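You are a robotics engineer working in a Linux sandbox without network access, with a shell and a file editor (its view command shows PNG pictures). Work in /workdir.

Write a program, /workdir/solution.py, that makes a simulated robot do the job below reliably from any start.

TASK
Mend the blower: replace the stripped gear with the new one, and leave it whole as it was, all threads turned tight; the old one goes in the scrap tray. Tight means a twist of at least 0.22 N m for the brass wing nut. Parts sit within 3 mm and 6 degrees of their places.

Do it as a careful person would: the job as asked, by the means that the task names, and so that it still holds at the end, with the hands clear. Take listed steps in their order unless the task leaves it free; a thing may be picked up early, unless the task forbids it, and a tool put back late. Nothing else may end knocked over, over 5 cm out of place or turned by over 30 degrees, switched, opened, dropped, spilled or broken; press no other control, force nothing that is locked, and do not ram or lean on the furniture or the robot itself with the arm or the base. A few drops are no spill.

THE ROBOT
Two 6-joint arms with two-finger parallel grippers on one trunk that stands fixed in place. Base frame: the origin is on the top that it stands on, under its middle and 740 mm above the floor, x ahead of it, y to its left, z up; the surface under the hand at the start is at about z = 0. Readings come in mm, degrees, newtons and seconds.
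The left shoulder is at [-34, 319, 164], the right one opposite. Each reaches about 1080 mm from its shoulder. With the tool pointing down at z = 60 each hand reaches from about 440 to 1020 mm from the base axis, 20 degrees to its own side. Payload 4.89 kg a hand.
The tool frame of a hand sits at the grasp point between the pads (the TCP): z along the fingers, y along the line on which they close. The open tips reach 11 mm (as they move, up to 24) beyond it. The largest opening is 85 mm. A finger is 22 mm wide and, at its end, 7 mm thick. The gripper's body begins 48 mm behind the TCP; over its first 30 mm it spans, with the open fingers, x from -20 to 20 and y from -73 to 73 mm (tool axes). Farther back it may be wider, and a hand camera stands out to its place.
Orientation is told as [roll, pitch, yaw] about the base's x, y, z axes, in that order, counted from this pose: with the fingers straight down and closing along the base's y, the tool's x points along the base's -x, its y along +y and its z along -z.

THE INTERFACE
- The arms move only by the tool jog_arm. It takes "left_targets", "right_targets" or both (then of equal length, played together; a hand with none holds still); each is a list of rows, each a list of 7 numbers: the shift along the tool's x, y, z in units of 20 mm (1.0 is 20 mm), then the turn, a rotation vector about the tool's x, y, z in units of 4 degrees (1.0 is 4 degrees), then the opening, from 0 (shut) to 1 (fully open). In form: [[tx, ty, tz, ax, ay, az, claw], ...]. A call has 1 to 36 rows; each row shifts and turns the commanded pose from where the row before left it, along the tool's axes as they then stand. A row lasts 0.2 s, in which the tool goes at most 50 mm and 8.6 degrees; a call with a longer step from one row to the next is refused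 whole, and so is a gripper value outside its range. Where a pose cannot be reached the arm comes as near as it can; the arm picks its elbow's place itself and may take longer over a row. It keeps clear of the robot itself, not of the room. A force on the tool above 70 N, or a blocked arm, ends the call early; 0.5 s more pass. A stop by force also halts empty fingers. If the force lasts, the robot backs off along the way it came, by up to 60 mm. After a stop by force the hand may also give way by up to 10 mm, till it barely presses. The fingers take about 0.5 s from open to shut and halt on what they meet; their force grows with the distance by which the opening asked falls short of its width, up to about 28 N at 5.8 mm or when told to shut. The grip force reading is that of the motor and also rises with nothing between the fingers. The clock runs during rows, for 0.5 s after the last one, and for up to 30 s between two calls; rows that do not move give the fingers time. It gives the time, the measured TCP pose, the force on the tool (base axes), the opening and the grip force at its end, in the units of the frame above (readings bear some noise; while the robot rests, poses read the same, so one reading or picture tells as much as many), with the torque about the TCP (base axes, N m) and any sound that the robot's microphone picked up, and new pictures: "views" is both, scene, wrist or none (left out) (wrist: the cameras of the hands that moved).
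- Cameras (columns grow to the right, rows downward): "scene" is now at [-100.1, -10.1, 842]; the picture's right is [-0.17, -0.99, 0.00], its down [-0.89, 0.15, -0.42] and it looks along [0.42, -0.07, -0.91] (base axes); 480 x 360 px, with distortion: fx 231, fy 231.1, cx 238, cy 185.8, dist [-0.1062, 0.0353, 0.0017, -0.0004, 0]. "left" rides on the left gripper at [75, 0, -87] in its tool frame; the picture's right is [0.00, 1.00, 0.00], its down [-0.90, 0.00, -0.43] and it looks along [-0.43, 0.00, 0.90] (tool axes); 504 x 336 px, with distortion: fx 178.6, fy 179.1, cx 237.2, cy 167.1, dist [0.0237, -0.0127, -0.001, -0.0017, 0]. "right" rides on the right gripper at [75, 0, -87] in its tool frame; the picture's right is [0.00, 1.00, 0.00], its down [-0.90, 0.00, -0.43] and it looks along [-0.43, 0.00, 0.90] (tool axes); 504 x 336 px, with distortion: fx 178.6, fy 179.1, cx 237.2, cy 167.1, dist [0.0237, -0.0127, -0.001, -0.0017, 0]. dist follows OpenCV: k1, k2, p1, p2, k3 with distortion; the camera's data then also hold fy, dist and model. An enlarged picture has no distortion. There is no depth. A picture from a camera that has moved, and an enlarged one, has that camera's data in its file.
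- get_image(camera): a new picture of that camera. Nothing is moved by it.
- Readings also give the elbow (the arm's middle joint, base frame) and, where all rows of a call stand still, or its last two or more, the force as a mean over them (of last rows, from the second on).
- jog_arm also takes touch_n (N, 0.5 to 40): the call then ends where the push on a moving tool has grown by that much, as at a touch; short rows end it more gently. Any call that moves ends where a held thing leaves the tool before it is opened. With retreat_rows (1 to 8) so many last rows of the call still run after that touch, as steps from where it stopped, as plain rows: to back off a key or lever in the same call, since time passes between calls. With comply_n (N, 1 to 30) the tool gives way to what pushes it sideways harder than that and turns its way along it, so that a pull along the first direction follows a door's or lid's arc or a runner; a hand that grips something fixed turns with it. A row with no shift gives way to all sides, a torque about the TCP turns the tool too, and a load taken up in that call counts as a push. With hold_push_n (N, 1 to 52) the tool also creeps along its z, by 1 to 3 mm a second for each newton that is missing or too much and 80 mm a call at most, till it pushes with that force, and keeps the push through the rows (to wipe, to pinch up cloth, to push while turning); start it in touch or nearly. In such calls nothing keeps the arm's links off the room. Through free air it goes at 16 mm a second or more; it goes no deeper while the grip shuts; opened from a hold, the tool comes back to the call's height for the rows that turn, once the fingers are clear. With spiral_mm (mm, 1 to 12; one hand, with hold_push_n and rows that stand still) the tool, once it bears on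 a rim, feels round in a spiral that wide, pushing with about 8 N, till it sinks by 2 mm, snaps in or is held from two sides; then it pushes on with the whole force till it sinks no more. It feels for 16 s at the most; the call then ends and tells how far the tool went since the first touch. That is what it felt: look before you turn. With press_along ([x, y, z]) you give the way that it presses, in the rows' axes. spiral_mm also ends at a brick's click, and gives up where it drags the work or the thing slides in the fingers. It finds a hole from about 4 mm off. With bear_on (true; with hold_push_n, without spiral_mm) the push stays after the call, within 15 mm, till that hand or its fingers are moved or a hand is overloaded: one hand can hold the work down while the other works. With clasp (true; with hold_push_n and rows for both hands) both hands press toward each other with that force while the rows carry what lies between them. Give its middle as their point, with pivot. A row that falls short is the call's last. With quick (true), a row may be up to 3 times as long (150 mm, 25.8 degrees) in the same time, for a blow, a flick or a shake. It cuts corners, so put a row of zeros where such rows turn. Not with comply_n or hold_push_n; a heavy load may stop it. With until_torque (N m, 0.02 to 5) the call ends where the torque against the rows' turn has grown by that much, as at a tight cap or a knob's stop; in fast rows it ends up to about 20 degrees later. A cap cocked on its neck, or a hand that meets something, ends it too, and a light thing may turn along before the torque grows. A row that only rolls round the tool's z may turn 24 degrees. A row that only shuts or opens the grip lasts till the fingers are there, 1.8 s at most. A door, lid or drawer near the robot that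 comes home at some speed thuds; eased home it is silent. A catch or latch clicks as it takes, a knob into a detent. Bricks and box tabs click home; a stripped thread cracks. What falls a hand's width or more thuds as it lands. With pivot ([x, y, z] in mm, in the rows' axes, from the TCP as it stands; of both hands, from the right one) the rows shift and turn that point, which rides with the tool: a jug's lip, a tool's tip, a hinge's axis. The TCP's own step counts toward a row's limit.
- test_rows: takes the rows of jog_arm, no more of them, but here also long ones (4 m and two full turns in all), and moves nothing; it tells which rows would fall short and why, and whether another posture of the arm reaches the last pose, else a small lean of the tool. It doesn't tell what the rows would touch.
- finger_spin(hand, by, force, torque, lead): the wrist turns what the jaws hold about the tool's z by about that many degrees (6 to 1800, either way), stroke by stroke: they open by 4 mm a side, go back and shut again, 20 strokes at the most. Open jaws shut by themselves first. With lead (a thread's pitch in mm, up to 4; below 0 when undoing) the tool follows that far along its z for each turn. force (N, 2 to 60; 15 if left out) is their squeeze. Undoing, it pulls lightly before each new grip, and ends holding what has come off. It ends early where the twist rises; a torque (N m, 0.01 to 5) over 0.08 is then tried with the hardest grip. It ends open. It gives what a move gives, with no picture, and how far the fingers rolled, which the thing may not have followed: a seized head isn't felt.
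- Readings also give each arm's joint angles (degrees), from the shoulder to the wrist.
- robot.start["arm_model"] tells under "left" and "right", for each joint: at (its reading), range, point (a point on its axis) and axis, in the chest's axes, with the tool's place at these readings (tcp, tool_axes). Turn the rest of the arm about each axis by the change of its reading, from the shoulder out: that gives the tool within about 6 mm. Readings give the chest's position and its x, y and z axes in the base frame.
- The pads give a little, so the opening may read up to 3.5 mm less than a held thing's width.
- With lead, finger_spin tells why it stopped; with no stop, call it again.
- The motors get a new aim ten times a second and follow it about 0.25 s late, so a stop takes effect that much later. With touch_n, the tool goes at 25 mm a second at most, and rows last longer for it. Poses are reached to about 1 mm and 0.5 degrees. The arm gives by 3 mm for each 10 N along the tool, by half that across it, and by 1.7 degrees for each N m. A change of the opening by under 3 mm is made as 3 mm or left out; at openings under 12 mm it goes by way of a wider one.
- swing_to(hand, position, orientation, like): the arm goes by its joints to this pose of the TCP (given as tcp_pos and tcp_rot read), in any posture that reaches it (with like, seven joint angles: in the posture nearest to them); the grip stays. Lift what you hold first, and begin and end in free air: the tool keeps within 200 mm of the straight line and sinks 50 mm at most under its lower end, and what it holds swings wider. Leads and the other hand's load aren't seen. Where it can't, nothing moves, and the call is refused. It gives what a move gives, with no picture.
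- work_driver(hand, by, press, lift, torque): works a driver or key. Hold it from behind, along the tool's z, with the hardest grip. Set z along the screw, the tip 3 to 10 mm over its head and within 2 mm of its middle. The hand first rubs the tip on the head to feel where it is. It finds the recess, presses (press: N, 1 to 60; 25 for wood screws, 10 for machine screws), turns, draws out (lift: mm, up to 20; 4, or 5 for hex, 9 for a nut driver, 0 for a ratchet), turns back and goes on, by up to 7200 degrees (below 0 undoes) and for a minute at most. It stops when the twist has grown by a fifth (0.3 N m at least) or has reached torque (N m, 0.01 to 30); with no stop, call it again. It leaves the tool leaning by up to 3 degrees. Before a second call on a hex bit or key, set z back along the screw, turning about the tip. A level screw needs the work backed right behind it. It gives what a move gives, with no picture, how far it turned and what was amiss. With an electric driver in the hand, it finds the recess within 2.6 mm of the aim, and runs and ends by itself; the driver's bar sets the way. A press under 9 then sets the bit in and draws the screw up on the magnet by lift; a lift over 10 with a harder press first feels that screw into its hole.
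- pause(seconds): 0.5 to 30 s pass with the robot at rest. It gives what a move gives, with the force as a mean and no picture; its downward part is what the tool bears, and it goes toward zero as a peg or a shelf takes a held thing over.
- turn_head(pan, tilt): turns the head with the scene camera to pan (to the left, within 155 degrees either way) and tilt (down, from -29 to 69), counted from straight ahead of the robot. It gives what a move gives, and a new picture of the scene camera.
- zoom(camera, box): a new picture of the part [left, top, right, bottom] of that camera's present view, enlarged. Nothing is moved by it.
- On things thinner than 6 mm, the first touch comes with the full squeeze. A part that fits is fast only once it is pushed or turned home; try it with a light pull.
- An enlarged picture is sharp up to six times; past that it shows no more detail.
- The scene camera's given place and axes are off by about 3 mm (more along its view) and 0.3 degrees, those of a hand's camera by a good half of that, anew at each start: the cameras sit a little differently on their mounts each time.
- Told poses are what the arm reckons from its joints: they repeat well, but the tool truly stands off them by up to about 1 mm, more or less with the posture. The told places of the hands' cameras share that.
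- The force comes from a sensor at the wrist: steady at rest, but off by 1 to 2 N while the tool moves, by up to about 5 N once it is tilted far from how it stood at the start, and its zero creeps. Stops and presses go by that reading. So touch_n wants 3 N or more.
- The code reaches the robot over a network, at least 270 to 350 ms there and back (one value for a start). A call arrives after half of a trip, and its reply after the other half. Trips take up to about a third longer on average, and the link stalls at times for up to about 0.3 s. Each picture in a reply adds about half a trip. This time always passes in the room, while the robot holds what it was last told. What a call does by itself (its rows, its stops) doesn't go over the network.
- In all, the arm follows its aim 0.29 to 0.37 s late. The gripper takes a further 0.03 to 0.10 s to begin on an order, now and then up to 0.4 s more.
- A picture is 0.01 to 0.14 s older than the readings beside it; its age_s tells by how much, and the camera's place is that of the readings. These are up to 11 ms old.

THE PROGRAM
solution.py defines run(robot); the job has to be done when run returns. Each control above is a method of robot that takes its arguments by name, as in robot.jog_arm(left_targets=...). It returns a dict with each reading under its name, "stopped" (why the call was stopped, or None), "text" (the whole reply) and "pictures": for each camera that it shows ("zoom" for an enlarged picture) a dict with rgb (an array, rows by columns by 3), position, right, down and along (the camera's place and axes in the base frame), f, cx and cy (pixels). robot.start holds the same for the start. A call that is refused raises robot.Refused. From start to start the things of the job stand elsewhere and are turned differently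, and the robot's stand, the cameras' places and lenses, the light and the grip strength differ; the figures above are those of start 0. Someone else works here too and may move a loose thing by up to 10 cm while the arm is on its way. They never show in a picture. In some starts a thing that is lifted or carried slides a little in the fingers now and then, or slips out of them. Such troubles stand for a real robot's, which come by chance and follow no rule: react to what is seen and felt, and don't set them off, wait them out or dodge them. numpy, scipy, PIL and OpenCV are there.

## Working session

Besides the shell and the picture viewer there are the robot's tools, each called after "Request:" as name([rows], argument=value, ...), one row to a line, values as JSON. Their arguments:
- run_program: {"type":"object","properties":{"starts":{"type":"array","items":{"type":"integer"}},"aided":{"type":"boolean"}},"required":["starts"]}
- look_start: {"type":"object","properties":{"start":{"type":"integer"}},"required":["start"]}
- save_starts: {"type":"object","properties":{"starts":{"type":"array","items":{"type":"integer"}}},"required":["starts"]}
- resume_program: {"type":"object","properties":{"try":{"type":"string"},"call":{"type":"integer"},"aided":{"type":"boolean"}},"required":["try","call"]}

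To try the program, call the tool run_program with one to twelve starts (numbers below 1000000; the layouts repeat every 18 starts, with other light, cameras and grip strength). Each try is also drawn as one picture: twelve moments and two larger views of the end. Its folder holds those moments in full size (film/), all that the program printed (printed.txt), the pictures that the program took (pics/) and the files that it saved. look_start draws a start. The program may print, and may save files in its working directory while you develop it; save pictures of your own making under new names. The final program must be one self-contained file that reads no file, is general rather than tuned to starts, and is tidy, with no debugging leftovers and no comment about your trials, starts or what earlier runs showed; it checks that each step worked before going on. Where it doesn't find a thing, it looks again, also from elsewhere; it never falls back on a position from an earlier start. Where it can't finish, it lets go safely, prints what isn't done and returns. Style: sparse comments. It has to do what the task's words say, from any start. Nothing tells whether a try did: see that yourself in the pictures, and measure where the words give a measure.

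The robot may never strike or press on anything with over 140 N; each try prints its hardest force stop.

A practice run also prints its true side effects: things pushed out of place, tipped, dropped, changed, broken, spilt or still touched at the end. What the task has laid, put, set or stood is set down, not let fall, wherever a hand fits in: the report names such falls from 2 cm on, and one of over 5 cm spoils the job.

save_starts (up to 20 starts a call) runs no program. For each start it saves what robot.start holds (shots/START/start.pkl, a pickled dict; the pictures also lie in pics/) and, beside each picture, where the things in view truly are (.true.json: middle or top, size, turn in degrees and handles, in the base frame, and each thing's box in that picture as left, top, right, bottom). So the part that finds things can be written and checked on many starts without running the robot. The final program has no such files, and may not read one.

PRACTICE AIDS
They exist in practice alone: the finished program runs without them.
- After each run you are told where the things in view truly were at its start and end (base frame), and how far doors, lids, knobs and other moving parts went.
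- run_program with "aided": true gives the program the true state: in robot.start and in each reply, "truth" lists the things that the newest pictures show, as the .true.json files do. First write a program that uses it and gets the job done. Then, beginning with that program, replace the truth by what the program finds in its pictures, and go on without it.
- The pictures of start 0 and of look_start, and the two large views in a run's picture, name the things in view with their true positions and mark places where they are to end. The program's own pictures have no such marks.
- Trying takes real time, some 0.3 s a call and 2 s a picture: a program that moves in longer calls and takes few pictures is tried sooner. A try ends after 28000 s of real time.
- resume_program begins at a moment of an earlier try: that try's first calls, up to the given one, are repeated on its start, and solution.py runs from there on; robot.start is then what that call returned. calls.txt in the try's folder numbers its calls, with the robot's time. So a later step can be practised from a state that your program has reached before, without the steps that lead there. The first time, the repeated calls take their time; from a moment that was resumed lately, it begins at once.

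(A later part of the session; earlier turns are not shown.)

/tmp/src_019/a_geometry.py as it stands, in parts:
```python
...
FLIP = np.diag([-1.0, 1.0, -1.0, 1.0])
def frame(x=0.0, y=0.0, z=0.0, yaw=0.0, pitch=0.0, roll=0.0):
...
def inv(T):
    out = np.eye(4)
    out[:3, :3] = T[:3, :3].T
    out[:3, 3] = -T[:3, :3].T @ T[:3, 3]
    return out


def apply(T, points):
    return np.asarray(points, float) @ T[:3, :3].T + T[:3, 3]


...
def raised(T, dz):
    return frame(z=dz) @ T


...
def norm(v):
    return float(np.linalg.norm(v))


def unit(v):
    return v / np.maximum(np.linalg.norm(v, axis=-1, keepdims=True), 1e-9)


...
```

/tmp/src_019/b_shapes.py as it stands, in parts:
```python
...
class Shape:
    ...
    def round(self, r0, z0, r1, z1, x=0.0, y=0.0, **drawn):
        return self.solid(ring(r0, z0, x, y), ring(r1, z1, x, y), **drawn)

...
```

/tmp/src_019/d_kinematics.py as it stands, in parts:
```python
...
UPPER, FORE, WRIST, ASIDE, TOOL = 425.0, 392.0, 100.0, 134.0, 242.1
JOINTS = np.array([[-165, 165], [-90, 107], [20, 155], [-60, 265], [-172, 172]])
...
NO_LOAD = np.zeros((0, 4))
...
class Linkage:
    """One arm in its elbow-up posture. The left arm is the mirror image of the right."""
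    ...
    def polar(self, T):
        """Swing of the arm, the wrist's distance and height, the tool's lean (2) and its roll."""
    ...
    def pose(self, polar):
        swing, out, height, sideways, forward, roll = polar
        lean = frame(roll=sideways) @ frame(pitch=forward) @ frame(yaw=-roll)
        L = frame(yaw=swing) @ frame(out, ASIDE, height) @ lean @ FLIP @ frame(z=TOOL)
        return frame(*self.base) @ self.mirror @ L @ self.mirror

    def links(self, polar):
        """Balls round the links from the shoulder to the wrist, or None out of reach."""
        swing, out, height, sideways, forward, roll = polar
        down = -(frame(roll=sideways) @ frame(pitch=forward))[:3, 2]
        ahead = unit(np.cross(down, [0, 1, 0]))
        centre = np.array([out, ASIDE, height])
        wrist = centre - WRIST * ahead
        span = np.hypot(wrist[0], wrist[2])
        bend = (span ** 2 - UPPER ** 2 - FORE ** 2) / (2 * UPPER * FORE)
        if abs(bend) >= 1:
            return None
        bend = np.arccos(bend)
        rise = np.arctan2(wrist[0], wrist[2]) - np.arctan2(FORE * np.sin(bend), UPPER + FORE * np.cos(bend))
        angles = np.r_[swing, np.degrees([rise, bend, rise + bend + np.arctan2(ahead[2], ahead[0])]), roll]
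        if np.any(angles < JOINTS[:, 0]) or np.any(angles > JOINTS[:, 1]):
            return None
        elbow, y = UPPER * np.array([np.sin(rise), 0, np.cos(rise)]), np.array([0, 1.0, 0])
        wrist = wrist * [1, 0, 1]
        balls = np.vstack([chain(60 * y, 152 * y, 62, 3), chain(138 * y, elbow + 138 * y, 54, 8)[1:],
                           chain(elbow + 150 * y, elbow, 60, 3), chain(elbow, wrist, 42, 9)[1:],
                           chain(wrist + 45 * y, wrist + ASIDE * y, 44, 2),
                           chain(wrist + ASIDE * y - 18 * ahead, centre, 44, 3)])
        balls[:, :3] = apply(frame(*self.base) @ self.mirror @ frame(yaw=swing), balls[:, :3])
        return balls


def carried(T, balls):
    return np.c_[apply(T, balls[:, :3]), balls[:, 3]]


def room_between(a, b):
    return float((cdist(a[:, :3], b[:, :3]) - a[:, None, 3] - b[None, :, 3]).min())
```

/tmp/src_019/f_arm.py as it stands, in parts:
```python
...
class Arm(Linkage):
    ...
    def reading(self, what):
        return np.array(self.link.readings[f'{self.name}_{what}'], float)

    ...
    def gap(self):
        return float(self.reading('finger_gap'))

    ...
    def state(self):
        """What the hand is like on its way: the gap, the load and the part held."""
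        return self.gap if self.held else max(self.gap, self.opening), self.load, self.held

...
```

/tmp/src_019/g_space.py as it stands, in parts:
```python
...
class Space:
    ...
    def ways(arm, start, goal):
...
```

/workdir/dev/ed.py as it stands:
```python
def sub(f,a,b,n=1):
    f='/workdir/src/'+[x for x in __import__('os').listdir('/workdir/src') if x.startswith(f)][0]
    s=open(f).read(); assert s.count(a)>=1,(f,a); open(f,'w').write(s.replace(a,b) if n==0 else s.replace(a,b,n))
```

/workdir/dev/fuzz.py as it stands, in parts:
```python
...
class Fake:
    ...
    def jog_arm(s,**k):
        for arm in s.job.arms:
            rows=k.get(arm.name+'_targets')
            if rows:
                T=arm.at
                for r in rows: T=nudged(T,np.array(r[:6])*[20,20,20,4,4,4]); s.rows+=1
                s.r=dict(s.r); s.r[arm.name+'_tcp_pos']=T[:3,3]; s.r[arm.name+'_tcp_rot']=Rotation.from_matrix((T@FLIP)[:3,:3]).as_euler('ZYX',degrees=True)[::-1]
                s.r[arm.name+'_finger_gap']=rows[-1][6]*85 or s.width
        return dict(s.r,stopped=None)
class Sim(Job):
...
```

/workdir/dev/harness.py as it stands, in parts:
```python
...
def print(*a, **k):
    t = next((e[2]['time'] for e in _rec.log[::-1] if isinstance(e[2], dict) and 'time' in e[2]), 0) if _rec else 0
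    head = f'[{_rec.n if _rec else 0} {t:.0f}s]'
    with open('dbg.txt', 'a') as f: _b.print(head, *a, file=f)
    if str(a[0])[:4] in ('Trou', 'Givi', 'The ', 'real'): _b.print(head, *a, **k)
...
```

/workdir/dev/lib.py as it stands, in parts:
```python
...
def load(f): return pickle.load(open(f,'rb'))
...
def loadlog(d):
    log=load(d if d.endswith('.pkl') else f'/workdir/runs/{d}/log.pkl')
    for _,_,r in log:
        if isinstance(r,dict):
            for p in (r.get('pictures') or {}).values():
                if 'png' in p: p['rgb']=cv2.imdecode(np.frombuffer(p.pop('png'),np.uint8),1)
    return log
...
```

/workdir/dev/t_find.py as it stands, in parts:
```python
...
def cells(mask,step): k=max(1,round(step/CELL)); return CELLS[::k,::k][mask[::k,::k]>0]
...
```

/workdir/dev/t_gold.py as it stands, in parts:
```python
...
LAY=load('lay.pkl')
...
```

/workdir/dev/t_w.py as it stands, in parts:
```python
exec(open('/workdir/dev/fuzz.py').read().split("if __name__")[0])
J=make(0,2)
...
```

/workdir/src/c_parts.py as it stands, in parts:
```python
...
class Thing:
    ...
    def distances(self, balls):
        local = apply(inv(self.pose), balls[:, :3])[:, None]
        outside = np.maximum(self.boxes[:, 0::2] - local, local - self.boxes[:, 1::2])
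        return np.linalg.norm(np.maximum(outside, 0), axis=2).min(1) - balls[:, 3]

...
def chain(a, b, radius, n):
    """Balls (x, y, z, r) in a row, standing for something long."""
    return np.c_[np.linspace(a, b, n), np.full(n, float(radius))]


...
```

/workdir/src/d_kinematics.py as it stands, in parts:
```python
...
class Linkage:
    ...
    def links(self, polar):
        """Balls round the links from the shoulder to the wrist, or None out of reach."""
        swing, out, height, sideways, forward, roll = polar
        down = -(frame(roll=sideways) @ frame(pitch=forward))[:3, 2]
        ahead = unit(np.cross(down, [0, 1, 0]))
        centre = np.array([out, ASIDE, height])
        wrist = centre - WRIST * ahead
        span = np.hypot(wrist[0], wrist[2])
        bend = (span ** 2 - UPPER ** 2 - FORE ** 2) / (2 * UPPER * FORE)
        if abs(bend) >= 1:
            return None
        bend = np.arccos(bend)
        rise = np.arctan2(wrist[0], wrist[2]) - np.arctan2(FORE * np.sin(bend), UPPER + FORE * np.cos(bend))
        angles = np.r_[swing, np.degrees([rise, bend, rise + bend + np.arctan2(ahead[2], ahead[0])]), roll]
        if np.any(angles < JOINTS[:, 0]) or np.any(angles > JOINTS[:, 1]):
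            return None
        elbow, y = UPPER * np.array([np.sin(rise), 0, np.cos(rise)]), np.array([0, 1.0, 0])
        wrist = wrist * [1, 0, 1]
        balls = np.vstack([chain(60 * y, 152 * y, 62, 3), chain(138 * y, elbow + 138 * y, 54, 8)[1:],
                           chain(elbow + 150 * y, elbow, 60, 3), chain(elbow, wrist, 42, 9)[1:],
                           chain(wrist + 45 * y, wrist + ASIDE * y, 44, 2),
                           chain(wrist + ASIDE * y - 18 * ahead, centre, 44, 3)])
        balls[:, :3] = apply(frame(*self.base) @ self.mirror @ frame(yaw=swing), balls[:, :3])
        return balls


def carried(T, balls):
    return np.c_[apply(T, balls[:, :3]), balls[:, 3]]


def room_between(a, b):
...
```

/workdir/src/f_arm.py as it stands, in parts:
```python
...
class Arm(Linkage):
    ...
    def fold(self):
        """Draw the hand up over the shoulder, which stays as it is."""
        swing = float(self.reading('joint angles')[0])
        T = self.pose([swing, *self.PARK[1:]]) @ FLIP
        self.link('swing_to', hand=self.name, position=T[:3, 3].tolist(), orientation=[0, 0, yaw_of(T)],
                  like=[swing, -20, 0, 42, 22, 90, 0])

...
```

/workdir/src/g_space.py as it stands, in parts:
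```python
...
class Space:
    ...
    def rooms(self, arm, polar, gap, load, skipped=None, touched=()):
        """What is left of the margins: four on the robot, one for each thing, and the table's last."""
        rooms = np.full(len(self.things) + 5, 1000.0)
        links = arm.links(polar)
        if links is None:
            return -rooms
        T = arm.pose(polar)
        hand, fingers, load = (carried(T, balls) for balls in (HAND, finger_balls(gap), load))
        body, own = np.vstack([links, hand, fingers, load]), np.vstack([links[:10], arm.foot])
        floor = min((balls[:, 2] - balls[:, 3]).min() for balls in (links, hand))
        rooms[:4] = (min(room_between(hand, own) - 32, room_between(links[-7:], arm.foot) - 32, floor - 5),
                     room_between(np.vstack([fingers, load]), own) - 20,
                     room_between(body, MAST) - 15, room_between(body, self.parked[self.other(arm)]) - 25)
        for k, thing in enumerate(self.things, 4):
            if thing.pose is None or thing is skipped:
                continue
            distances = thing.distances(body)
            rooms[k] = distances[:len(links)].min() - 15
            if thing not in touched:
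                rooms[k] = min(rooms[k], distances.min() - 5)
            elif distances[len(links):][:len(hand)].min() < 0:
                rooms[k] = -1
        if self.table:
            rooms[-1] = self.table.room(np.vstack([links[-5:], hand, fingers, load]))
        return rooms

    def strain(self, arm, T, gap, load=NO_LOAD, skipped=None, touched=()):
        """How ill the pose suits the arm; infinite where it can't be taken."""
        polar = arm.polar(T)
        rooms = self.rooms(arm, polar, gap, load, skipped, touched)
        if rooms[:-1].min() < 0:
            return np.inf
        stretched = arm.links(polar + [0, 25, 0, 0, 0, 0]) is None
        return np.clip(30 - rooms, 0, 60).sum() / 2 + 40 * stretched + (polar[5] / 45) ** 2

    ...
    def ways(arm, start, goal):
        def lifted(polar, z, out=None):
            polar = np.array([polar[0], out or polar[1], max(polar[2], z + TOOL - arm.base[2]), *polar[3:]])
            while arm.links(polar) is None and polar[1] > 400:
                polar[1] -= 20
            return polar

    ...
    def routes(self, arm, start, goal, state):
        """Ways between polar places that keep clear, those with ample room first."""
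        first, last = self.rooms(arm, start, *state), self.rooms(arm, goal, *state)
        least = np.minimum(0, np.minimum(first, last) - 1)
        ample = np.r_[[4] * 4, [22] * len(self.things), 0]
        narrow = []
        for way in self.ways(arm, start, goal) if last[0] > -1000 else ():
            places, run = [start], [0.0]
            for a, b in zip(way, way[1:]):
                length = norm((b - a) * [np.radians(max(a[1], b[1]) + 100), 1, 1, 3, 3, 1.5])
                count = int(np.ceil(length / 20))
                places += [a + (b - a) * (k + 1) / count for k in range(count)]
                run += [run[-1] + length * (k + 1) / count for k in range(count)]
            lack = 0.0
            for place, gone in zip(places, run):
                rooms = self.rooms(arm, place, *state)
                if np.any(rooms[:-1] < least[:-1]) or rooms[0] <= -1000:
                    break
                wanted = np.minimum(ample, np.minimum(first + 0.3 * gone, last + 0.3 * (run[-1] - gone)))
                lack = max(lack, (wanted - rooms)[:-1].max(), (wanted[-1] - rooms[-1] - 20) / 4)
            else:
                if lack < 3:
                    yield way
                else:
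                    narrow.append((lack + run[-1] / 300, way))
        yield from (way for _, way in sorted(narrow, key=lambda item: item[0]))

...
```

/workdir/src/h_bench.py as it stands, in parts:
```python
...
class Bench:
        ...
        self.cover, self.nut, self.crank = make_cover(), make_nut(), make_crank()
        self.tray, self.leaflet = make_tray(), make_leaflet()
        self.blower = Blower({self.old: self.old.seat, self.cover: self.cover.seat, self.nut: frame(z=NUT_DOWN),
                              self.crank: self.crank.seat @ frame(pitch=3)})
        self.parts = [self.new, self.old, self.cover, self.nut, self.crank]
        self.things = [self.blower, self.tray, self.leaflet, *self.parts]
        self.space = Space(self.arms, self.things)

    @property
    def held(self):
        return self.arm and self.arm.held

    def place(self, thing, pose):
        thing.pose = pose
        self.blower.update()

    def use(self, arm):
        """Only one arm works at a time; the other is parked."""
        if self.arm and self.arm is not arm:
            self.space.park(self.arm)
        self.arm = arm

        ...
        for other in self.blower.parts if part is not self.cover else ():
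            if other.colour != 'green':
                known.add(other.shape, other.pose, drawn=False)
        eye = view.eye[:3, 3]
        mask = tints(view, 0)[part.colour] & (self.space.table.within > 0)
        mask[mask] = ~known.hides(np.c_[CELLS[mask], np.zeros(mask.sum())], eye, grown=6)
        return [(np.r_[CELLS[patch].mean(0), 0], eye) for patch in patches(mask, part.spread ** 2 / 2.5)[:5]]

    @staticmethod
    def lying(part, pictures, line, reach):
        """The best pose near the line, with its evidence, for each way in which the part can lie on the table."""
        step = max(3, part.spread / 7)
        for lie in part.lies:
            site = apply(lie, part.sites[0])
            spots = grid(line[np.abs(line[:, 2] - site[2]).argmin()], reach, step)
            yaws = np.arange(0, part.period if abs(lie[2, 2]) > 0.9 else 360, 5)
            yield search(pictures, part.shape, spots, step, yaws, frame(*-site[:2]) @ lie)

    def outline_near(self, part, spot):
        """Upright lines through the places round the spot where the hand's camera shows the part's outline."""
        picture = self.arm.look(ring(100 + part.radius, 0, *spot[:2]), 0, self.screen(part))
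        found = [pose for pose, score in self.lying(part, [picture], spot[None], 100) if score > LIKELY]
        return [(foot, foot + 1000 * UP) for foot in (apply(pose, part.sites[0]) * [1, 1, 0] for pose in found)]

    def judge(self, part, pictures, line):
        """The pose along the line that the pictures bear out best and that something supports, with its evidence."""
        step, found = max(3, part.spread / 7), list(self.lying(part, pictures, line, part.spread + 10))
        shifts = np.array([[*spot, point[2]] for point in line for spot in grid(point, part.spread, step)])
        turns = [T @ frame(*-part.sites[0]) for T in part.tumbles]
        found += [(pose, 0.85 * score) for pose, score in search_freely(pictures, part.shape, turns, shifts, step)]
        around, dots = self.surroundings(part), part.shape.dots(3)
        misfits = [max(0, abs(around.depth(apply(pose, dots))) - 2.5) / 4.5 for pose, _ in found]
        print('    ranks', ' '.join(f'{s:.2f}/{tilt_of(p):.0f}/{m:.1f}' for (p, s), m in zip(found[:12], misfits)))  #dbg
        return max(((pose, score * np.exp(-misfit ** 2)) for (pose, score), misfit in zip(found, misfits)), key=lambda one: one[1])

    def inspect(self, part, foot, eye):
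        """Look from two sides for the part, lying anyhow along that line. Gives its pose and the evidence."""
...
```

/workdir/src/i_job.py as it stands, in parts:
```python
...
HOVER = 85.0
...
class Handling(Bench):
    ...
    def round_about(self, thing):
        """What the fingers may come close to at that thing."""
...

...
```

```bash
cd /workdir && cat > /tmp/e1.py <<'EOF'
import sys; sys.path.insert(0,'/workdir/dev')
from ed import sub
s=open('/workdir/src/d_kinematics.py').read()
a=s.index("    def links(self, polar):"); b=s.index("        balls = np.vstack([chain(60 * y")
s=s[:a]+'''    @staticmethod
    def posture(polar):
        """The angles of the joints that have limits, and the direction of the wrist's middle link."""
        swing, out, height, sideways, forward, roll = polar
        ahead = unit(np.cross([0, 1, 0], (frame(roll=sideways) @ frame(pitch=forward))[:3, 2]))
        x, z = out - WRIST * ahead[0], height - WRIST * ahead[2]
        bend = np.arccos(np.clip((x * x + z * z - UPPER ** 2 - FORE ** 2) / (2 * UPPER * FORE), -1, 1))
        rise = np.arctan2(x, z) - np.arctan2(FORE * np.sin(bend), UPPER + FORE * np.cos(bend))
        return np.r_[swing, np.degrees([rise, bend, rise + bend + np.arctan2(ahead[2], ahead[0])]), roll], ahead

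    def slack(self, polar):
        """How far (degrees) the joints are inside their limits."""
        angles = self.posture(polar)[0]
        return min((angles - JOINTS[:, 0]).min(), (JOINTS[:, 1] - angles).min())

    def links(self, polar):
        """Balls round the links from the shoulder to the wrist."""
        (swing, rise, *_), ahead = self.posture(polar)
        y, centre = np.array([0, 1.0, 0]), np.array([polar[1], ASIDE, polar[2]])
        elbow, wrist = UPPER * frame(pitch=rise)[:3, 2], centre - WRIST * ahead - ASIDE * y
'''+s[b:]
open('/workdir/src/d_kinematics.py','w').write(s)
sub('g_','''        """What is left of the margins: four on the robot, one for each thing, and the table's last."""
        rooms = np.full(len(self.things) + 5, 1000.0)
        links = arm.links(polar)
        if links is None:
            return -rooms
        T = arm.pose(polar)
''','''        """What is left of the margins: five on the robot, one for each thing, and the table's last."""
        rooms = np.full(len(self.things) + 6, 1000.0)
        links, T = arm.links(polar), arm.pose(polar)
''')
sub('g_','''        rooms[:4] = (min(room_between(hand, own) - 32, room_between(links[-7:], arm.foot) - 32, floor - 5),
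''','''        rooms[:5] = (10 * arm.slack(polar),
                     min(room_between(hand, own) - 32, room_between(links[-7:], arm.foot) - 32, floor - 5),
''')
sub('g_','enumerate(self.things, 4)','enumerate(self.things, 5)')
sub('g_','''        rooms = self.rooms(arm, polar, gap, load, skipped, touched)
        if rooms[:-1].min() < 0:
            return np.inf
        stretched = arm.links(polar + [0, 25, 0, 0, 0, 0]) is None
''','''        if arm.slack(polar) < 0:
            return np.inf
        rooms = self.rooms(arm, polar, gap, load, skipped, touched)
        if rooms[:-1].min() < 0:
            return np.inf
        stretched = arm.slack(polar + [0, 25, 0, 0, 0, 0]) < 0
''')
sub('g_','while arm.links(polar) is None and','while arm.slack(polar) < 0 and')
sub('g_','np.r_[[4] * 4, [22]','np.r_[[4] * 5, [22]')
sub('g_','if last[0] > -1000 else ()','if last[0] >= 0 else ()')
sub('g_',' or rooms[0] <= -1000:',':')
EOF
python /tmp/e1.py; grep -n "links(" src/*.py dev/fuzz.py; cd dev;  OMP_NUM_THREADS=1 OPENBLAS_NUM_THREADS=1 timeout 560 python fuzz.py 0,2 3 4
```

```text
src/d_kinematics.py:62:    def links(self, polar):
src/g_space.py:16:        self.parked[arm] = np.vstack([arm.links(arm.polar(arm.at)), arm.foot, carried(arm.at, HAND),
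src/g_space.py:22:        links, T = arm.links(polar), arm.pose(polar)
(0, 3) ok 4s rows 1057   
(0, 2) ok 7s rows 1012   
(1, 3) ok 3s rows 924   
(3, 3) ok 4s rows 1018   
(4, 3) ok 6s rows 1151   
(2, 3) ok 12s rows 1081   
(6, 3) ok 6s rows 1065   
(5, 3) ok 13s rows 904   
(7, 3) ok 8s rows 1127   
(8, 3) ok 8s rows 932   
(9, 3) ok 9s rows 1032  ['Trouble: the scrap tray is out of reach.'] 
(11, 3) ok 4s rows 990   
(10, 3) ok 8s rows 1183   ['new gear blower None', 'new gear None (right, 80, 15, 80)']
(12, 3) ok 4s rows 938   
(13, 3) ok 5s rows 1077   
(15, 3) ok 4s rows 993   
(14, 3) ok 6s rows 1142  ['Trouble: the scrap tray is out of reach.'] 
(16, 3) ok 4s rows 1024   
(17, 3) ok 7s rows 1009   
(1, 4) ok 4s rows 909   
(2, 4) ok 16s rows 1379  ['Trouble: the scrap tray is out of reach.'] 
(0, 4) ok 30s rows 1139   
(3, 4) ok 7s rows 1148   ['new gear blower None', 'new gear None (left, 340, -22, 98)']
(5, 4) ok 4s rows 893   
(4, 4) ok 9s rows 1024   
(6, 4) ok 8s rows 1083   
(7, 4) ok 5s rows 1038   
(8, 4) ok 5s rows 1003   
(9, 4) ok 6s rows 953   
(11, 4) ok 4s rows 966   
(10, 4) ok 6s rows 1096   ['new gear blower None', 'new gear None (right, 60, 15, 111)']
(12, 4) ok 5s rows 948   
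(13, 4) ok 5s rows 998   
(15, 4) ok 3s rows 940   
(14, 4) ok 5s rows 996   
(16, 4) ok 3s rows 959   
(17, 4) ok 32s rows 1243   ['stripped gear scrap tray None', 'stripped gear scrap tray (left, 300, 15, 64)', 'stripped gear scrap tray (right, 120, -15, 74)']
```

```bash
cd /workdir/dev;  OMP_NUM_THREADS=1 OPENBLAS_NUM_THREADS=1 timeout 575 python fuzz.py 5 6 7 8 9 10 > /tmp/fz.txt; wc -l /tmp/fz.txt; grep -E "FAIL|BUG|Trouble|NOTE" /tmp/fz.txt | cut -c1-330
```

```text
107 /tmp/fz.txt
(6, 5) ok 8s rows 1134  ['Trouble: the scrap tray is out of reach.'] 
(7, 5) ok 17s rows 1263  ['Trouble: the scrap tray is out of reach.'] 
(9, 5) ok 8s rows 1156  ['Trouble: the scrap tray is out of reach.'] 
(12, 5) ok 10s rows 1205  ['Trouble: the scrap tray is out of reach.'] 
(0, 6) ok 9s rows 1317  ['Trouble: the scrap tray is out of reach.'] 
(1, 6) FAIL put on the cover: the cover lies where the fingers cannot take it 54s rows 599 blo [257 -63] -19 scr [ 81 131] -30 new [ 381 -362] -47 ['NOTE pinch cover', 'Trouble: the cover lies where the fingers cannot take it.'] ['cover blower None', 'cover None None']
(9, 6) ok 17s rows 1139  ['NOTE pinch new gear'] ['new gear blower None', 'new gear None None']
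(10, 6) ok 20s rows 1205  ['NOTE pinch new gear'] ['new gear blower None', 'new gear None (right, 60, 15, 61)', 'new gear None None']
(0, 7) ok 8s rows 1254  ['Trouble: the scrap tray is out of reach.'] 
(5, 7) ok 9s rows 1266  ['Trouble: the scrap tray is out of reach.'] 
(13, 7) ok 7s rows 1339  ['NOTE pinch wing nut'] ['wing nut blower None', 'wing nut None None']
(7, 7) ok 88s rows 1260  ['NOTE pinch wing nut'] ['new gear blower None', 'new gear None (left, 0, -22, 140)', 'wing nut blower None', 'wing nut None None']
(1, 8) ok 8s rows 1073  ['Trouble: the scrap tray is out of reach.'] 
(8, 8) ok 33s rows 1629  ['Trouble: the scrap tray is out of reach.'] ['stripped gear scrap tray None', 'stripped gear scrap tray (right, 180, -15, 78)']
(5, 9) ok 8s rows 1310  ['Trouble: the scrap tray is out of reach.'] 
(7, 9) ok 19s rows 1240  ['NOTE pinch wing nut'] ['new gear blower None', 'new gear None (left, 340, -15, 133)', 'wing nut blower None', 'wing nut None None']
(0, 10) ok 17s rows 1649  ['Trouble: the scrap tray is out of reach.'] 
(4, 10) ok 6s rows 1328  ['NOTE pinch crank'] ['crank blower None', 'crank None None']
(17, 10) ok 8s rows 1341  ['Trouble: the scrap tray is out of reach.'] ['cover blower None', 'cover None (right, 180, 15, 106)']
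```

```bash
cd /workdir/dev; grep -v "gripped\|laid\|lowered" /tmp/fz_1_6.txt | head -40; grep -v "gripped\|laid\|lowered\|  go" /tmp/fz_8_8.txt | head -40; for s in 5 6 7 8 9 10; do for i in $(seq 0 17); do grep -q "^($i, $s)" /tmp/fz.txt || echo missing $i $s; done; done
```

```text
blo [257 -63] -19 scr [ 81 131] -30 new [ 381 -362] -47
choose crank None ('left', 0, 0, 40)
  go left [308. -80. 228.] [  50.  542.  306.   -0.    0. -100.] 2 685
  go left [308. -80. 278.] [ 50. 542. 356.  -0.   0.  -0.] 2 278
  go left [308. -80. 228.] [ 50. 542. 306.  -0.   0. 100.] 2 278
  go left [313. -82. 237.] [ 49. 555. 315.   1.   3.  30.] 2 237
  go left [ 439. -203.  113.] [ 48. 740. 190.  -1.   5. -12.] 2 237
choose wing nut None ('left', 270, 0, 6)
  go left [257. -63. 214.] [ 53. 504. 292.  -0.   0. -56.] 2 214
  go left [ 280. -280.  112.] [ 62. 721. 190.  -0.   0.   2.] 2 222
choose cover None ('left', 0, 0, 0)
  go left [300. -77. 198.] [ 50. 536. 276.  -0.   0.  31.] 4 198
  go left [ 182. -253.  116.] [ 68. 670. 194.  -0.   0.  38.] 4 240
choose stripped gear scrap tray ('left', 0, 0, 1)
  go left [257. -63. 177.] [ 53. 504. 256.  -0.   0.  34.] 2 178
  go left [100. 119. 127.] [ 56. 272. 206.  -0.   0. -14.] 4 180
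  in tray 0.0
choose new gear blower ('left', 340, 0, 1)
NOTE moved new gear [ 285. -354.]
  go left [ 381. -362.  123.] [ 59. 834. 202.  -0.   0.  -8.] 4 180
Trouble: the new gear is not where it was.
  go left [ 381. -312.  290.] [ 57. 788. 368.  -0.   0.  -0.] 2 290
choose new gear blower ('left', 340, 0, 1)
  go left [ 285. -354.  123.] [ 64. 795. 202.  -0.   0.  -2.] 2 290
  go left [257. -63. 177.] [ 53. 504. 256.  -0.   0.  34.] 4 240
choose cover blower ('left', 0, 0, 1)
NOTE moved cover [ 117. -274.]
  go left [ 182. -253.  116.] [ 68. 670. 194.  -0.   0.  38.] 2 178
Trouble: the cover is not where it was.
  go left [ 160. -240.  290.] [ 70. 654. 368.  -0.   0.  -0.] 2 290
choose cover blower None
choose cover None None
NOTE pinch cover
Trouble: the cover lies where the fingers cannot take it.
  go left [ 134. -284.  290.] [ 73. 696. 368.  -0.   0.  -0.] 2 290
choose cover blower None
choose cover None None
NOTE pinch cover
Trouble: the cover lies where the fingers cannot take it.
  go left [ 134. -284.  290.] [ 73. 696. 368.  -0.   0.  -0.] 2 290
blo [275 121] -128 scr [312 477] -80 new [ 386 -303] -72
choose crank None ('right', 180, 0, 40)
choose wing nut None ('right', 90, 0, 6)
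choose cover None ('right', 180, 0, 0)
choose stripped gear scrap tray ('right', 180, -8, 72)
NOTE moved scrap tray [230. 515.]
Trouble: the scrap tray is not where it was.
NOTE moved scrap tray [287. 466.]
Trouble: the scrap tray is out of reach.
choose stripped gear scrap tray None
choose stripped gear None ('right', 180, 0, 0)
choose stripped gear None ('right', 180, 0, 0)
choose stripped gear scrap tray ('right', 180, -15, 78)
NOTE moved stripped gear [444.  79.]
Trouble: the stripped gear is not where it was.
choose stripped gear scrap tray None
choose stripped gear None ('right', 140, 0, 1)
choose stripped gear None ('right', 140, 0, 1)
NOTE moved stripped gear [502.  69.]
Trouble: the stripped gear is not where it was.
choose stripped gear scrap tray None
choose stripped gear None ('right', 160, 0, 0)
choose stripped gear None ('right', 160, 0, 0)
choose stripped gear scrap tray ('right', 180, -15, 78)
Trouble: the scrap tray is not where it was.
  in tray 0.0
choose new gear blower ('right', 60, 0, 0)
choose cover blower ('right', 180, 0, 0)
NOTE moved cover [529. 296.]
Trouble: the cover is not where it was.
choose cover blower ('right', 180, 0, 0)
choose wing nut blower ('right', 270, 0, 6)
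NOTE moved wing nut [ 380. -109.]
Trouble: the wing nut is not where it was.
choose wing nut blower ('right', 270, 0, 6)
choose wing nut None ('right', 90, 0, 6)
choose crank blower ('right', 180, 0, 9)
NOTE moved crank [507. 208.]
Trouble: the crank is not where it was.
choose crank blower ('right', 180, 0, 6)
missing 7 10
```

```bash
cd /workdir && cat > /tmp/e1.py <<'EOF'
import sys; sys.path.insert(0,'/workdir/dev')
from ed import sub
sub('g_','''        narrow = []
        for way in self.ways(arm, start, goal) if last[0] >= 0 else ():
''','''        narrow = []
        shoulder = np.vstack([arm.links([swing, *start[1:]])[:3] for swing in np.linspace(start[0], goal[0], 12)])
        if last[0] < 0 or any(thing.pose is not None and thing is not state[2] and thing.distances(shoulder).min() - 15 < bound
                              for thing, bound in zip(self.things, least[5:])):
            return
        for way in self.ways(arm, start, goal):
''')
sub('g_','''(0.6 if one is arm or shared else 0.05)
        score -= 0.5 * np.maximum(0, 120 - cells[:, 0])
''','''(0.6 if one is arm or shared else 0.05)
            score -= 0.4 * np.maximum(0, 330 - away)
        score -= 0.5 * np.maximum(0, 220 - cells[:, 0])
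''')
EOF
python /tmp/e1.py; cd dev;  OMP_NUM_THREADS=1 OPENBLAS_NUM_THREADS=1 timeout 575 python fuzz.py 1,6 7,10 7,0 11 12 13 14 15 16 17 > /tmp/fz.txt; wc -l /tmp/fz.txt; head -3 /tmp/fz.txt; grep -E "FAIL|BUG|Trouble|NOTE" /tmp/fz.txt | grep -v "ok.*\['Trouble: the scrap tray is out of reach.'\]" | cut -c1-330
```

```text
129 /tmp/fz.txt
(1, 6) ok 4s rows 927   
(7, 0) ok 5s rows 1120   ['new gear blower None', 'new gear None (left, 340, -22, 156)']
(0, 11) ok 5s rows 918   
(7, 10) FAIL put on the new gear: the new gear lies where the fingers cannot take it 60s rows 547 blo [ 239 -266] -85 scr [212 262] -80 new [ 221 -604] -84 ['NOTE pinch new gear', 'Trouble: the new gear lies where the fingers cannot take it.'] ['new gear blower None', 'new gear None None']
(11, 11) FAIL put on the crank: the crank is not where it was 8s rows 2066 blo [ 197 -227] -137 scr [145  33] -91 new [ 357 -380] -93 ['Trouble: the blower is out of reach.'] ['crank blower None']
(3, 12) FAIL take off the wing nut: the wing nut is out of reach 1s rows 176 blo [141 -14] -86 scr [266 264] -84 new [ 230 -392] -119 ['Trouble: the wing nut is out of reach.'] ['wing nut None None']
(7, 14) FAIL put on the new gear: the new gear lies where the fingers cannot take it 51s rows 535 blo [ 199 -197] -104 scr [209 250] -96 new [ 190 -572] -92 ['NOTE pinch new gear', 'Trouble: the new gear lies where the fingers cannot take it.'] ['new gear blower None', 'new gear None None']
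(1, 15) ok 4s rows 1122  ['NOTE pinch crank'] ['crank blower None', 'crank None None']
(7, 15) FAIL put on the new gear: the new gear lies where the fingers cannot take it 38s rows 638 blo [ 150 -226] -53 scr [197 273] -94 new [ 242 -554] -87 ['NOTE pinch new gear', 'Trouble: the new gear lies where the fingers cannot take it.'] ['new gear blower None', 'new gear None None']
(17, 16) ok 7s rows 1273  ['NOTE pinch crank'] ['crank blower None', 'crank None None']
(7, 17) FAIL put on the new gear: the new gear lies where the fingers cannot take it 31s rows 545 blo [ 144 -203] -46 scr [229 269] -80 new [ 225 -489] -67 ['NOTE pinch new gear', 'Trouble: the new gear lies where the fingers cannot take it.'] ['new gear blower None', 'new gear None (left, 320, -15, 81)', 'new gear None None']
```

```bash
cd /workdir; ls runs/018_start7; tail -12 runs/018_start7/dbg.txt | cut -c1-250; cat runs/018_start7/printed.txt | tail; cd dev; python - <<'EOF'
from lib import *
TB=load('tables.pkl'); LAY=load('lay.pkl')
for i in range(18):
    s=TB[i]['start']; n=LAY[i]['brass wing nut']; B=frame(*n['centre'][:2],0,n['yaw']); sh=apply(B,[57.5,0,0]); st=B[:3,3]
    print(i,np.round(s['left_joint angles'][0]),np.round(s['right_joint angles'][0]),'shaft/stud from right base',round(norm(sh[:2]-[60,-420])),round(norm(st[:2]-[60,-420])),'left',round(norm(sh[:2]-[60,420])), 'handle',round(norm(apply(B,[141,0,0])[:2]-[60,-420])))
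EOF
```

```text
calls.txt
dbg.txt
film
film.png
log.pkl
pics
printed.txt
solution.py
[272 996s] pinch stripped gear right [45. 15.] 43 13 hope 77 grip 19 cost 106
[273 996s]   go right [ 452. -705.  115.] [-46. 648. 116. -16.  45. -37.] 4 240
[274 1029s] Trouble: the right hand did not arrive: stopped in row 8 (right hand): the arm was blocked (upper arm on something outside); the commanded pose is now the measured one.
[275 1030s] pinch stripped gear right [-45. -15.] 43 13 hope 75 grip 19 cost 111
[276 1030s]   go right [ 452. -705.  115.] [-46. 648. 116. -16.  45. 143.] 4 330
[277 1048s] Trouble: the right hand did not arrive: stopped in row 2 (right hand): the arm was blocked (upper arm on something outside); the commanded pose is now the measured one.
[278 1050s] pinch stripped gear right [60. 30.] 43 13 hope 81 grip 36 cost 131
[279 1050s]   go right [ 451. -707.  113.] [-46. 690.  54. -25.  62. -44.] 4 247
[280 1082s] Trouble: the right hand did not arrive: stopped in row 2 (right hand): the arm was blocked (upper arm on something outside); the commanded pose is now the measured one.
[280 1082s] Giving up, as the right hand did not arrive: stopped in row 2 (right hand): the arm was blocked (upper arm on something outside); the commanded pose is now the measured one. Not done: scrap the stripped gear, put on the new gear, put on t
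[281 1082s]   go right [  36. -255.  685.] [ 45. 100. 763.  -0.   0.  -0.] 4 685
[282 1088s] real 4381 cpu 3187
[157 358s] Trouble: the stripped gear lies where the fingers cannot take it.
[168 410s] Trouble: the stripped gear lies where the fingers cannot take it.
[193 540s] Trouble: the stripped gear is not where it was.
[256 804s] Trouble: the stripped gear lies where the fingers cannot take it.
[264 904s] Trouble: the stripped gear lies where the fingers cannot take it.
[274 1029s] Trouble: the right hand did not arrive: stopped in row 8 (right hand): the arm was blocked (upper arm on something outside); the commanded pose is now the measured one.
[277 1048s] Trouble: the right hand did not arrive: stopped in row 2 (right hand): the arm was blocked (upper arm on something outside); the commanded pose is now the measured one.
[280 1082s] Trouble: the right hand did not arrive: stopped in row 2 (right hand): the arm was blocked (upper arm on something outside); the commanded pose is now the measured one.
[280 1082s] Giving up, as the right hand did not arrive: stopped in row 2 (right hand): the arm was blocked (upper arm on something outside); the commanded pose is now the measured one. Not done: scrap the stripped gear, put on the new gear, put on the cover, tighten the wing nut, put on the crank.
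[282 1088s] real 4381 cpu 3187
0 39.0 -26.0 shaft/stud from right base 222 259 left 714 handle 187
1 33.0 -19.0 shaft/stud from right base 404 407 left 637 handle 414
2 -23.0 29.0 shaft/stud from right base 594 645 left 394 handle 522
3 16.0 4.0 shaft/stud from right base 383 437 left 490 handle 306
4 -24.0 28.0 shaft/stud from right base 566 615 left 372 handle 498
5 -23.0 26.0 shaft/stud from right base 502 545 left 406 handle 444
6 -30.0 31.0 shaft/stud from right base 651 703 left 460 handle 578
7 44.0 -7.0 shaft/stud from right base 218 255 left 695 handle 184
8 -34.0 27.0 shaft/stud from right base 584 641 left 408 handle 501
9 32.0 -8.0 shaft/stud from right base 241 297 left 738 handle 160
10 16.0 2.0 shaft/stud from right base 405 457 left 495 handle 332
11 39.0 -30.0 shaft/stud from right base 193 237 left 774 handle 149
12 33.0 -26.0 shaft/stud from right base 283 304 left 647 handle 273
13 -29.0 39.0 shaft/stud from right base 526 582 left 385 handle 443
14 35.0 -35.0 shaft/stud from right base 252 249 left 688 handle 278
15 31.0 -42.0 shaft/stud from right base 327 339 left 637 handle 328
16 44.0 -33.0 shaft/stud from right base 256 250 left 695 handle 287
17 25.0 -24.0 shaft/stud from right base 364 371 left 581 handle 369
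```

```bash
cd /workdir/dev; python - <<'EOF'
from lib import *
L=loadlog('018_start7')
for n in range(270,283):
    e=L[n]; r=e[2]
    if isinstance(r,dict) and 'right_joint angles' in r: print(n,e[0],np.round(r['right_joint angles'],1),r['stopped'] and r['stopped'][:60])
T=[t for e in L for t in (e[2].get('truth',[]) if isinstance(e[2],dict) else []) if t['name'] in('blower housing','crank wheel')]
for t in T[:2]+T[-2:]: print({k:v for k,v in t.items() if k!='box'})
for d in sorted(glob.glob('/workdir/runs/01[5-9]_*')):
    if int(d.split('start')[1])%18 in (7,0,9,11,14,16):
        L=loadlog(d+'/log.pkl'); s=[e[2]['right_joint angles'][0] for e in L if isinstance(e[2],dict) and 'right_joint angles' in e[2]]
        print(d[-14:],int(d.split('start')[1])%18,min(s),max(s))
EOF
ls ../runs/018_start7/film; grep "Trouble\|  go \|refused" ../runs/016_start205/dbg.txt | tail -22 | cut -c1-200
```

```text
271 jog_arm [-31.1 -10.6   0.  132.7 122.4  90.2 -19.6] None
274 jog_arm [-36.7  -3.4   0.  104.9  86.4  95.3 -24.4] stopped in row 8 (right hand): the arm was blocked (upper ar
275 jog_arm [-36.7  -3.4   0.  104.9  86.3  95.3 -24.3] None
277 jog_arm [-36.8  -3.2   0.  104.   85.3  95.2 -21.4] stopped in row 2 (right hand): the arm was blocked (upper ar
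278 jog_arm [-36.8  -3.3   0.  104.1  85.4  95.2 -21.3] stopped in row 1 (right hand): the arm was blocked (upper ar
280 jog_arm [-36.9  -3.1   0.  103.8  84.8  95.3 -21.1] stopped in row 2 (right hand): the arm was blocked (upper ar
282 jog_arm [ 46.4 -21.    0.   43.8  23.1  90.3   1.4] None
{'name': 'blower housing', 'centre': [197.0, -184.0, 58.0], 'size': [248.0, 171.0, 116.0], 'yaw': -77.0, 'tilt': 0, 'foot_top_z': [0.0, 116.0]}
{'name': 'blower housing', 'centre': [197.0, -184.0, 58.0], 'size': [248.0, 171.0, 116.0], 'yaw': -77.0, 'tilt': 0, 'foot_top_z': [0.0, 116.0]}
{'name': 'blower housing', 'centre': [197.0, -184.0, 58.0], 'size': [248.0, 171.0, 116.0], 'yaw': -77.0, 'tilt': 0, 'foot_top_z': [0.0, 116.0]}
{'name': 'crank wheel', 'centre': [207.0, -259.0, 97.0], 'size': [74.0, 74.0, 86.0], 'yaw': -77.0, 'tilt': 0, 'foot_top_z': [54.0, 141.0]}
s/015_start189 9 -8.2 63.0
s/015_start191 11 -29.6 45.1
s/015_start194 14 -36.0 44.8
s/016_start198 0 -25.9 45.4
s/016_start205 7 -7.1 69.3
s/016_start214 16 -33.0 45.4
uns/017_start0 0 -22.8 44.5
ns/017_start11 11 -26.4 45.4
uns/017_start9 9 -16.3 45.6
ns/018_start14 14 -34.4 44.8
ns/018_start16 16 -161.5 67.8
uns/018_start7 7 -36.9 77.8
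ns/019_start11 11 -26.3 45.0
ns/019_start25 7 -19.3 70.2
uns/019_start7 7 -14.6 69.5
uns/019_start9 9 -16.0 62.6
00_0s.png
01_32s.png
02_70s.png
03_97s.png
04_143s.png
05_210s.png
06_298s.png
07_441s.png
08_656s.png
09_791s.png
10_959s.png
11_1088s.png
[18 32s]   go left [ 206. -250.  228.] [ 66. 673. 306.  -0.   0. 100.] 2 278
[21 38s]   go left [ 209. -260.  236.] [ 67. 696. 314.  -1.   3. -10.] 2 236
[33 62s]   go left [365. -60. 113.] [ 43. 573. 191.   1.   5.  14.] 2 237
[42 79s]   go left [ 196. -202.  214.] [ 66. 622. 292.  -0.   0.  78.] 2 214
[86 213s]   go left [379.  60. 113.] [ 32. 467. 191.  -0.   1.  -1.] 2 222
[95 231s]   go left [ 201. -225.  198.] [ 66. 647. 276.  -0.   0. -11.] 2 198
[102 249s] Trouble: the cover has slipped out.
[105 255s]   go left [ 201. -226.  198.] [ 66. 647. 276.   0.   0. -11.] 2 232
[114 272s]   go left [504. 200. 116.] [ 11. 479. 195.  -0.   0.  11.] 4 240
[122 292s]   go left [ 36. 254. 685.] [ 45. 100. 763.   0.   0.   0.] 2 685
[124 298s]   go right [ 198. -211.  186.] [  24.  212.  264.   -0.    0. -100.] 2 685
[127 304s]   go right [ 196. -211.  236.] [ 25. 211. 314.  -0.   0.  -0.] 2 236
[130 309s]   go right [ 196. -210.  186.] [ 25. 211. 264.  -0.   0. 100.] 2 237
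[133 314s]   go right [ 195. -202.  177.] [ 27. 218. 255.   0.  -0. -76.] 4 240
[145 343s]   go right [180. 268. 128.] [ 69. 689. 206.  -0.   1.  -1.] 4 180
[153 367s] Trouble: no clear way for the right arm.
[155 374s] Trouble: no clear way for the right arm.
[157 379s] Trouble: no clear way for the right arm.
[158 381s] Trouble: no clear way for the right arm.
[159 383s] Trouble: no clear way for the right arm.
[160 385s] Trouble: no clear way for the right arm.
[161 385s]   go right [  36. -255.  685.] [ 45. 100. 763.   0.   0.   0.] 2 685
```

View /workdir/runs/018_start7/film.png

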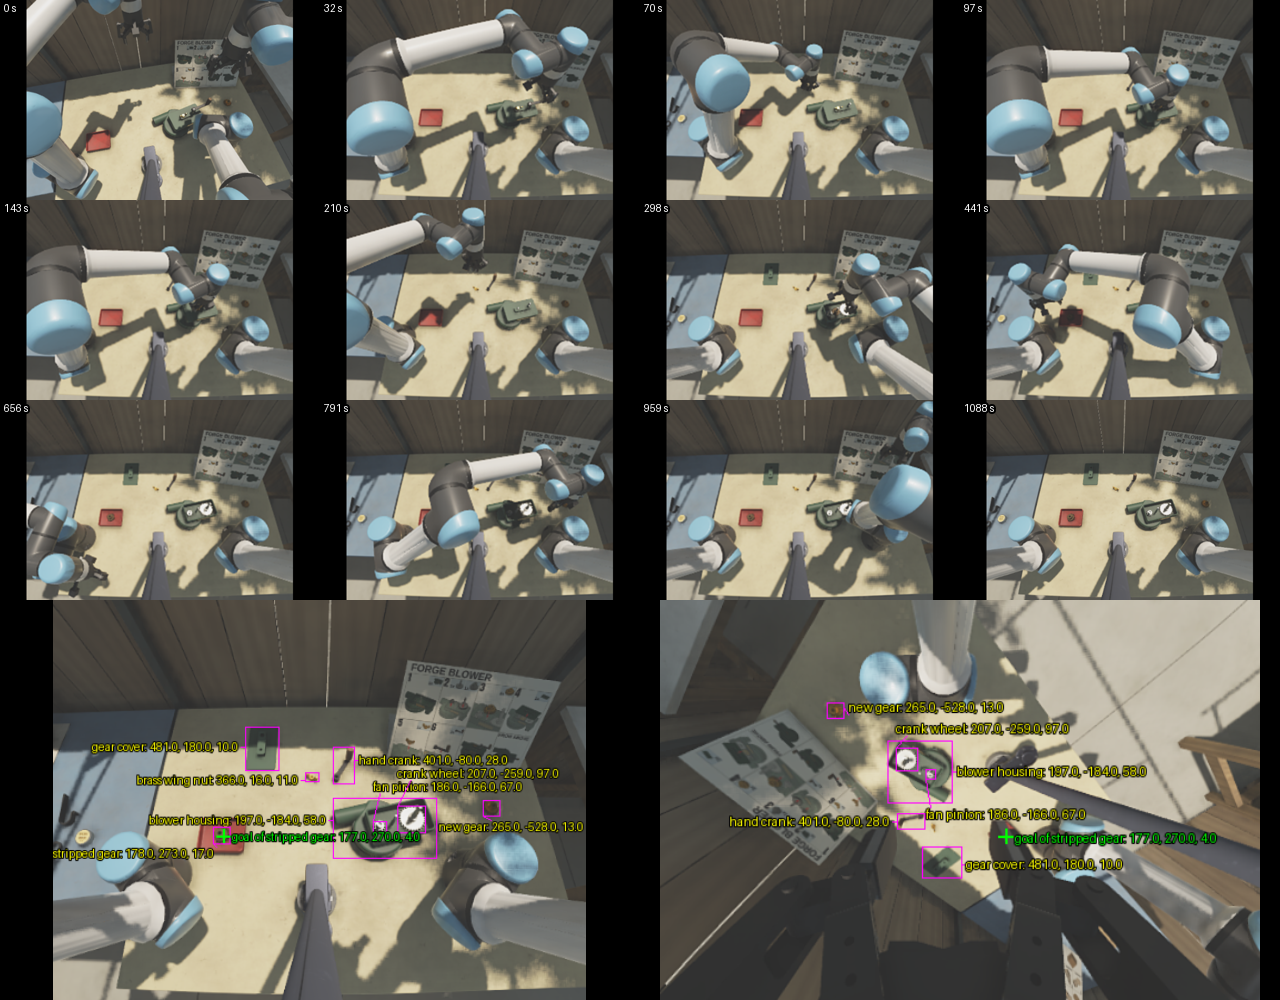

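```bash
cd /workdir && cat > /tmp/e1.py <<'EOF'
import sys; sys.path.insert(0,'/workdir/dev')
from ed import sub
sub('g_','''        shoulder = np.vstack([arm.links([swing, *start[1:]])[:3] for swing in np.linspace(start[0], goal[0], 12)])
        if last[0] < 0 or any(thing.pose is not None and thing is not state[2] and thing.distances(shoulder).min() - 15 < bound
                              for thing, bound in zip(self.things, least[5:])):
            return
        for way in self.ways(arm, start, goal):
''','''        for way in self.ways(arm, start, goal) if last[0] >= 0 else ():
''')
sub('g_','''    def strain(self, arm, T, gap''','''    def swings(self, arm, swing, skipped):
        """Whether the shoulder, which lies low, can get round to that swing."""
        balls = arm.sweep(arm.swing, swing)
        gaps = [thing.distances(balls) for thing in self.things if thing.pose is not None and thing is not skipped]
        return all(gap.min() >= min(15, gap[0] - 1) for gap in gaps)

    def strain(self, arm, T, gap''')
sub('g_','''        if arm.slack(polar) < 0:
            return np.inf''','''        if arm.slack(polar) < 0 or not self.swings(arm, polar[0], skipped):
            return np.inf''')
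sub('d_','''        return balls
''','''        return balls

    def sweep(self, first, last):
        """Balls round what the shoulder's housing passes between two swings."""
        a = np.radians(np.linspace(first, last, 20))
        return [*self.base, 62] + 152 * np.c_[-np.sin(a), self.side * np.cos(a), np.zeros((20, 2))]
''')
sub('f_','''    @property
    def load(self):''','''    @property
    def swing(self):
        return float(self.reading('joint angles')[0])

    @property
    def load(self):''')
sub('f_','''        swing = float(self.reading('joint angles')[0])
        T = self.pose([swing, *self.PARK[1:]]) @ FLIP''','''        T = self.pose([self.swing, *self.PARK[1:]]) @ FLIP''')
sub('f_','like=[swing, -20','like=[self.swing, -20')
s=open('/workdir/dev/fuzz.py').read()
s=s.replace("or s.width\n","or s.width; s.r[arm.name+'_joint angles']=[arm.polar(T)[0]]\n")
open('/workdir/dev/fuzz.py','w').write(s)
EOF
python /tmp/e1.py; cd dev; python - <<'EOF'
from lib import *
for b in ([60,420,164],[60,-420,164]):
    a=Linkage(b); print(a.sweep(10,40)[-1], a.links([40,500,200,0,0,0])[2])
EOF
OMP_NUM_THREADS=1 OPENBLAS_NUM_THREADS=1 timeout 575 python fuzz.py 7,10 7,0 7,14 7,15 7,17 7,1 7,7 7,9 | cut -c1-330
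```

```text
[-37.7  303.56 164.    62.  ] [-37.7  303.56 164.    62.  ]
[ -37.7  -303.56  164.     62.  ] [ -37.7  -303.56  164.     62.  ]
(7, 0) ok 4s rows 1120   ['new gear blower None', 'new gear None (left, 340, -22, 156)']
(7, 14) ok 10s rows 1134  ['NOTE pinch new gear'] ['new gear blower None', 'new gear None None']
(7, 10) ok 25s rows 1129  ['NOTE pinch new gear'] ['new gear blower None', 'new gear None None']
(7, 15) ok 12s rows 1301  ['NOTE pinch new gear'] ['new gear blower None', 'new gear None None']
(7, 1) ok 5s rows 1121   ['new gear blower None', 'new gear None (left, 340, -22, 128)']
(7, 17) ok 12s rows 1208  ['NOTE pinch new gear'] ['new gear blower None', 'new gear None (left, 320, -15, 81)', 'new gear None None']
(7, 7) ok 6s rows 1260  ['NOTE pinch wing nut'] ['new gear blower None', 'new gear None (left, 0, -22, 140)', 'wing nut blower None', 'wing nut None None']
(7, 9) ok 18s rows 1240  ['NOTE pinch wing nut'] ['new gear blower None', 'new gear None (left, 340, -15, 133)', 'wing nut blower None', 'wing nut None None']
```

```bash
cd /workdir && cat > /tmp/e1.py <<'EOF'
import sys; sys.path.insert(0,'/workdir/dev')
from ed import sub
sub('i_','''        poses = [tool, raised(tool, HOVER)]
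        if self.blower in touched and part is self.nut:
            poses += [arm.pose([*arm.polar(tool)[:5], roll]) for roll in (-110, -55, 0, 55, 110)]
        load = NO_LOAD if pose is part.pose else carried(inv(grasp), part.balls)
        return slant / 2 + max(self.space.strain(arm, T, part.opening, load, part, touched) for T in poses)
''','''        load = NO_LOAD if pose is part.pose else carried(inv(grasp), part.balls)
        strains = [self.space.strain(arm, T, part.opening, load, part, touched) for T in (tool, raised(tool, HOVER))]
        if self.blower in touched and part is self.nut:
            strains.append(self.window(arm, tool)[0])
        return slant / 2 + max(strains)

    def window(self, arm, tool):
        """How ill it suits the arm to turn the wing nut, and the roll round which its strokes go best."""
        poses = [arm.pose([*arm.polar(tool)[:5], roll]) for roll in range(-165, 166, 55)]
        strains = [self.space.strain(arm, T, self.nut.opening, NO_LOAD, self.nut, self.round_about(self.blower)) for T in poses]
        return min((max(strains[k:k + 5]), 55 * (k - 1)) for k in range(3))
''')
sub('i_','''            grasp = min((part.grasp(turn) for turn in part.turns), key=lambda g: abs(arm.polar(part.pose @ g)[5]))
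''','''            arm.mid_roll = self.window(arm, part.pose @ grasp)[1]
            grasp = min(map(part.grasp, part.turns), key=lambda one: abs(arm.polar(part.pose @ one)[5] - arm.mid_roll))
''')
sub('i_',"self.arm.side * self.arm.polar(self.arm.at)[5]","self.arm.side * (self.arm.polar(self.arm.at)[5] - self.arm.mid_roll)")
sub('f_',"self.held, self.hold, self.idle_twist = None, None, 0.0","self.held, self.hold, self.idle_twist, self.mid_roll = None, None, 0.0, 0.0")
EOF
python /tmp/e1.py; cd dev; OMP_NUM_THREADS=1 OPENBLAS_NUM_THREADS=1 timeout 575 python fuzz.py 3,12 0 18 19 20 21 22 23 24 25 > /tmp/fz.txt; wc -l /tmp/fz.txt; head -2 /tmp/fz.txt; grep -E "FAIL|BUG|Trouble" /tmp/fz.txt | grep -v "ok.*\['Trouble: the scrap tray is out of reach.'\]" | cut -c1-330
```

```text
141 /tmp/fz.txt
(3, 12) FAIL take off the wing nut: the wing nut is out of reach 1s rows 176 blo [141 -14] -86 scr [266 264] -84 new [ 230 -392] -119 ['Trouble: the wing nut is out of reach.'] ['wing nut None None']
(0, 0) ok 4s rows 964   
(3, 12) FAIL take off the wing nut: the wing nut is out of reach 1s rows 176 blo [141 -14] -86 scr [266 264] -84 new [ 230 -392] -119 ['Trouble: the wing nut is out of reach.'] ['wing nut None None']
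(6, 23) ok 9s rows 1104  ['Trouble: no clear way for the left arm.'] ['new gear blower None', 'new gear None (left, 300, -22, 101)', 'new gear None (left, 300, -22, 181)']
```

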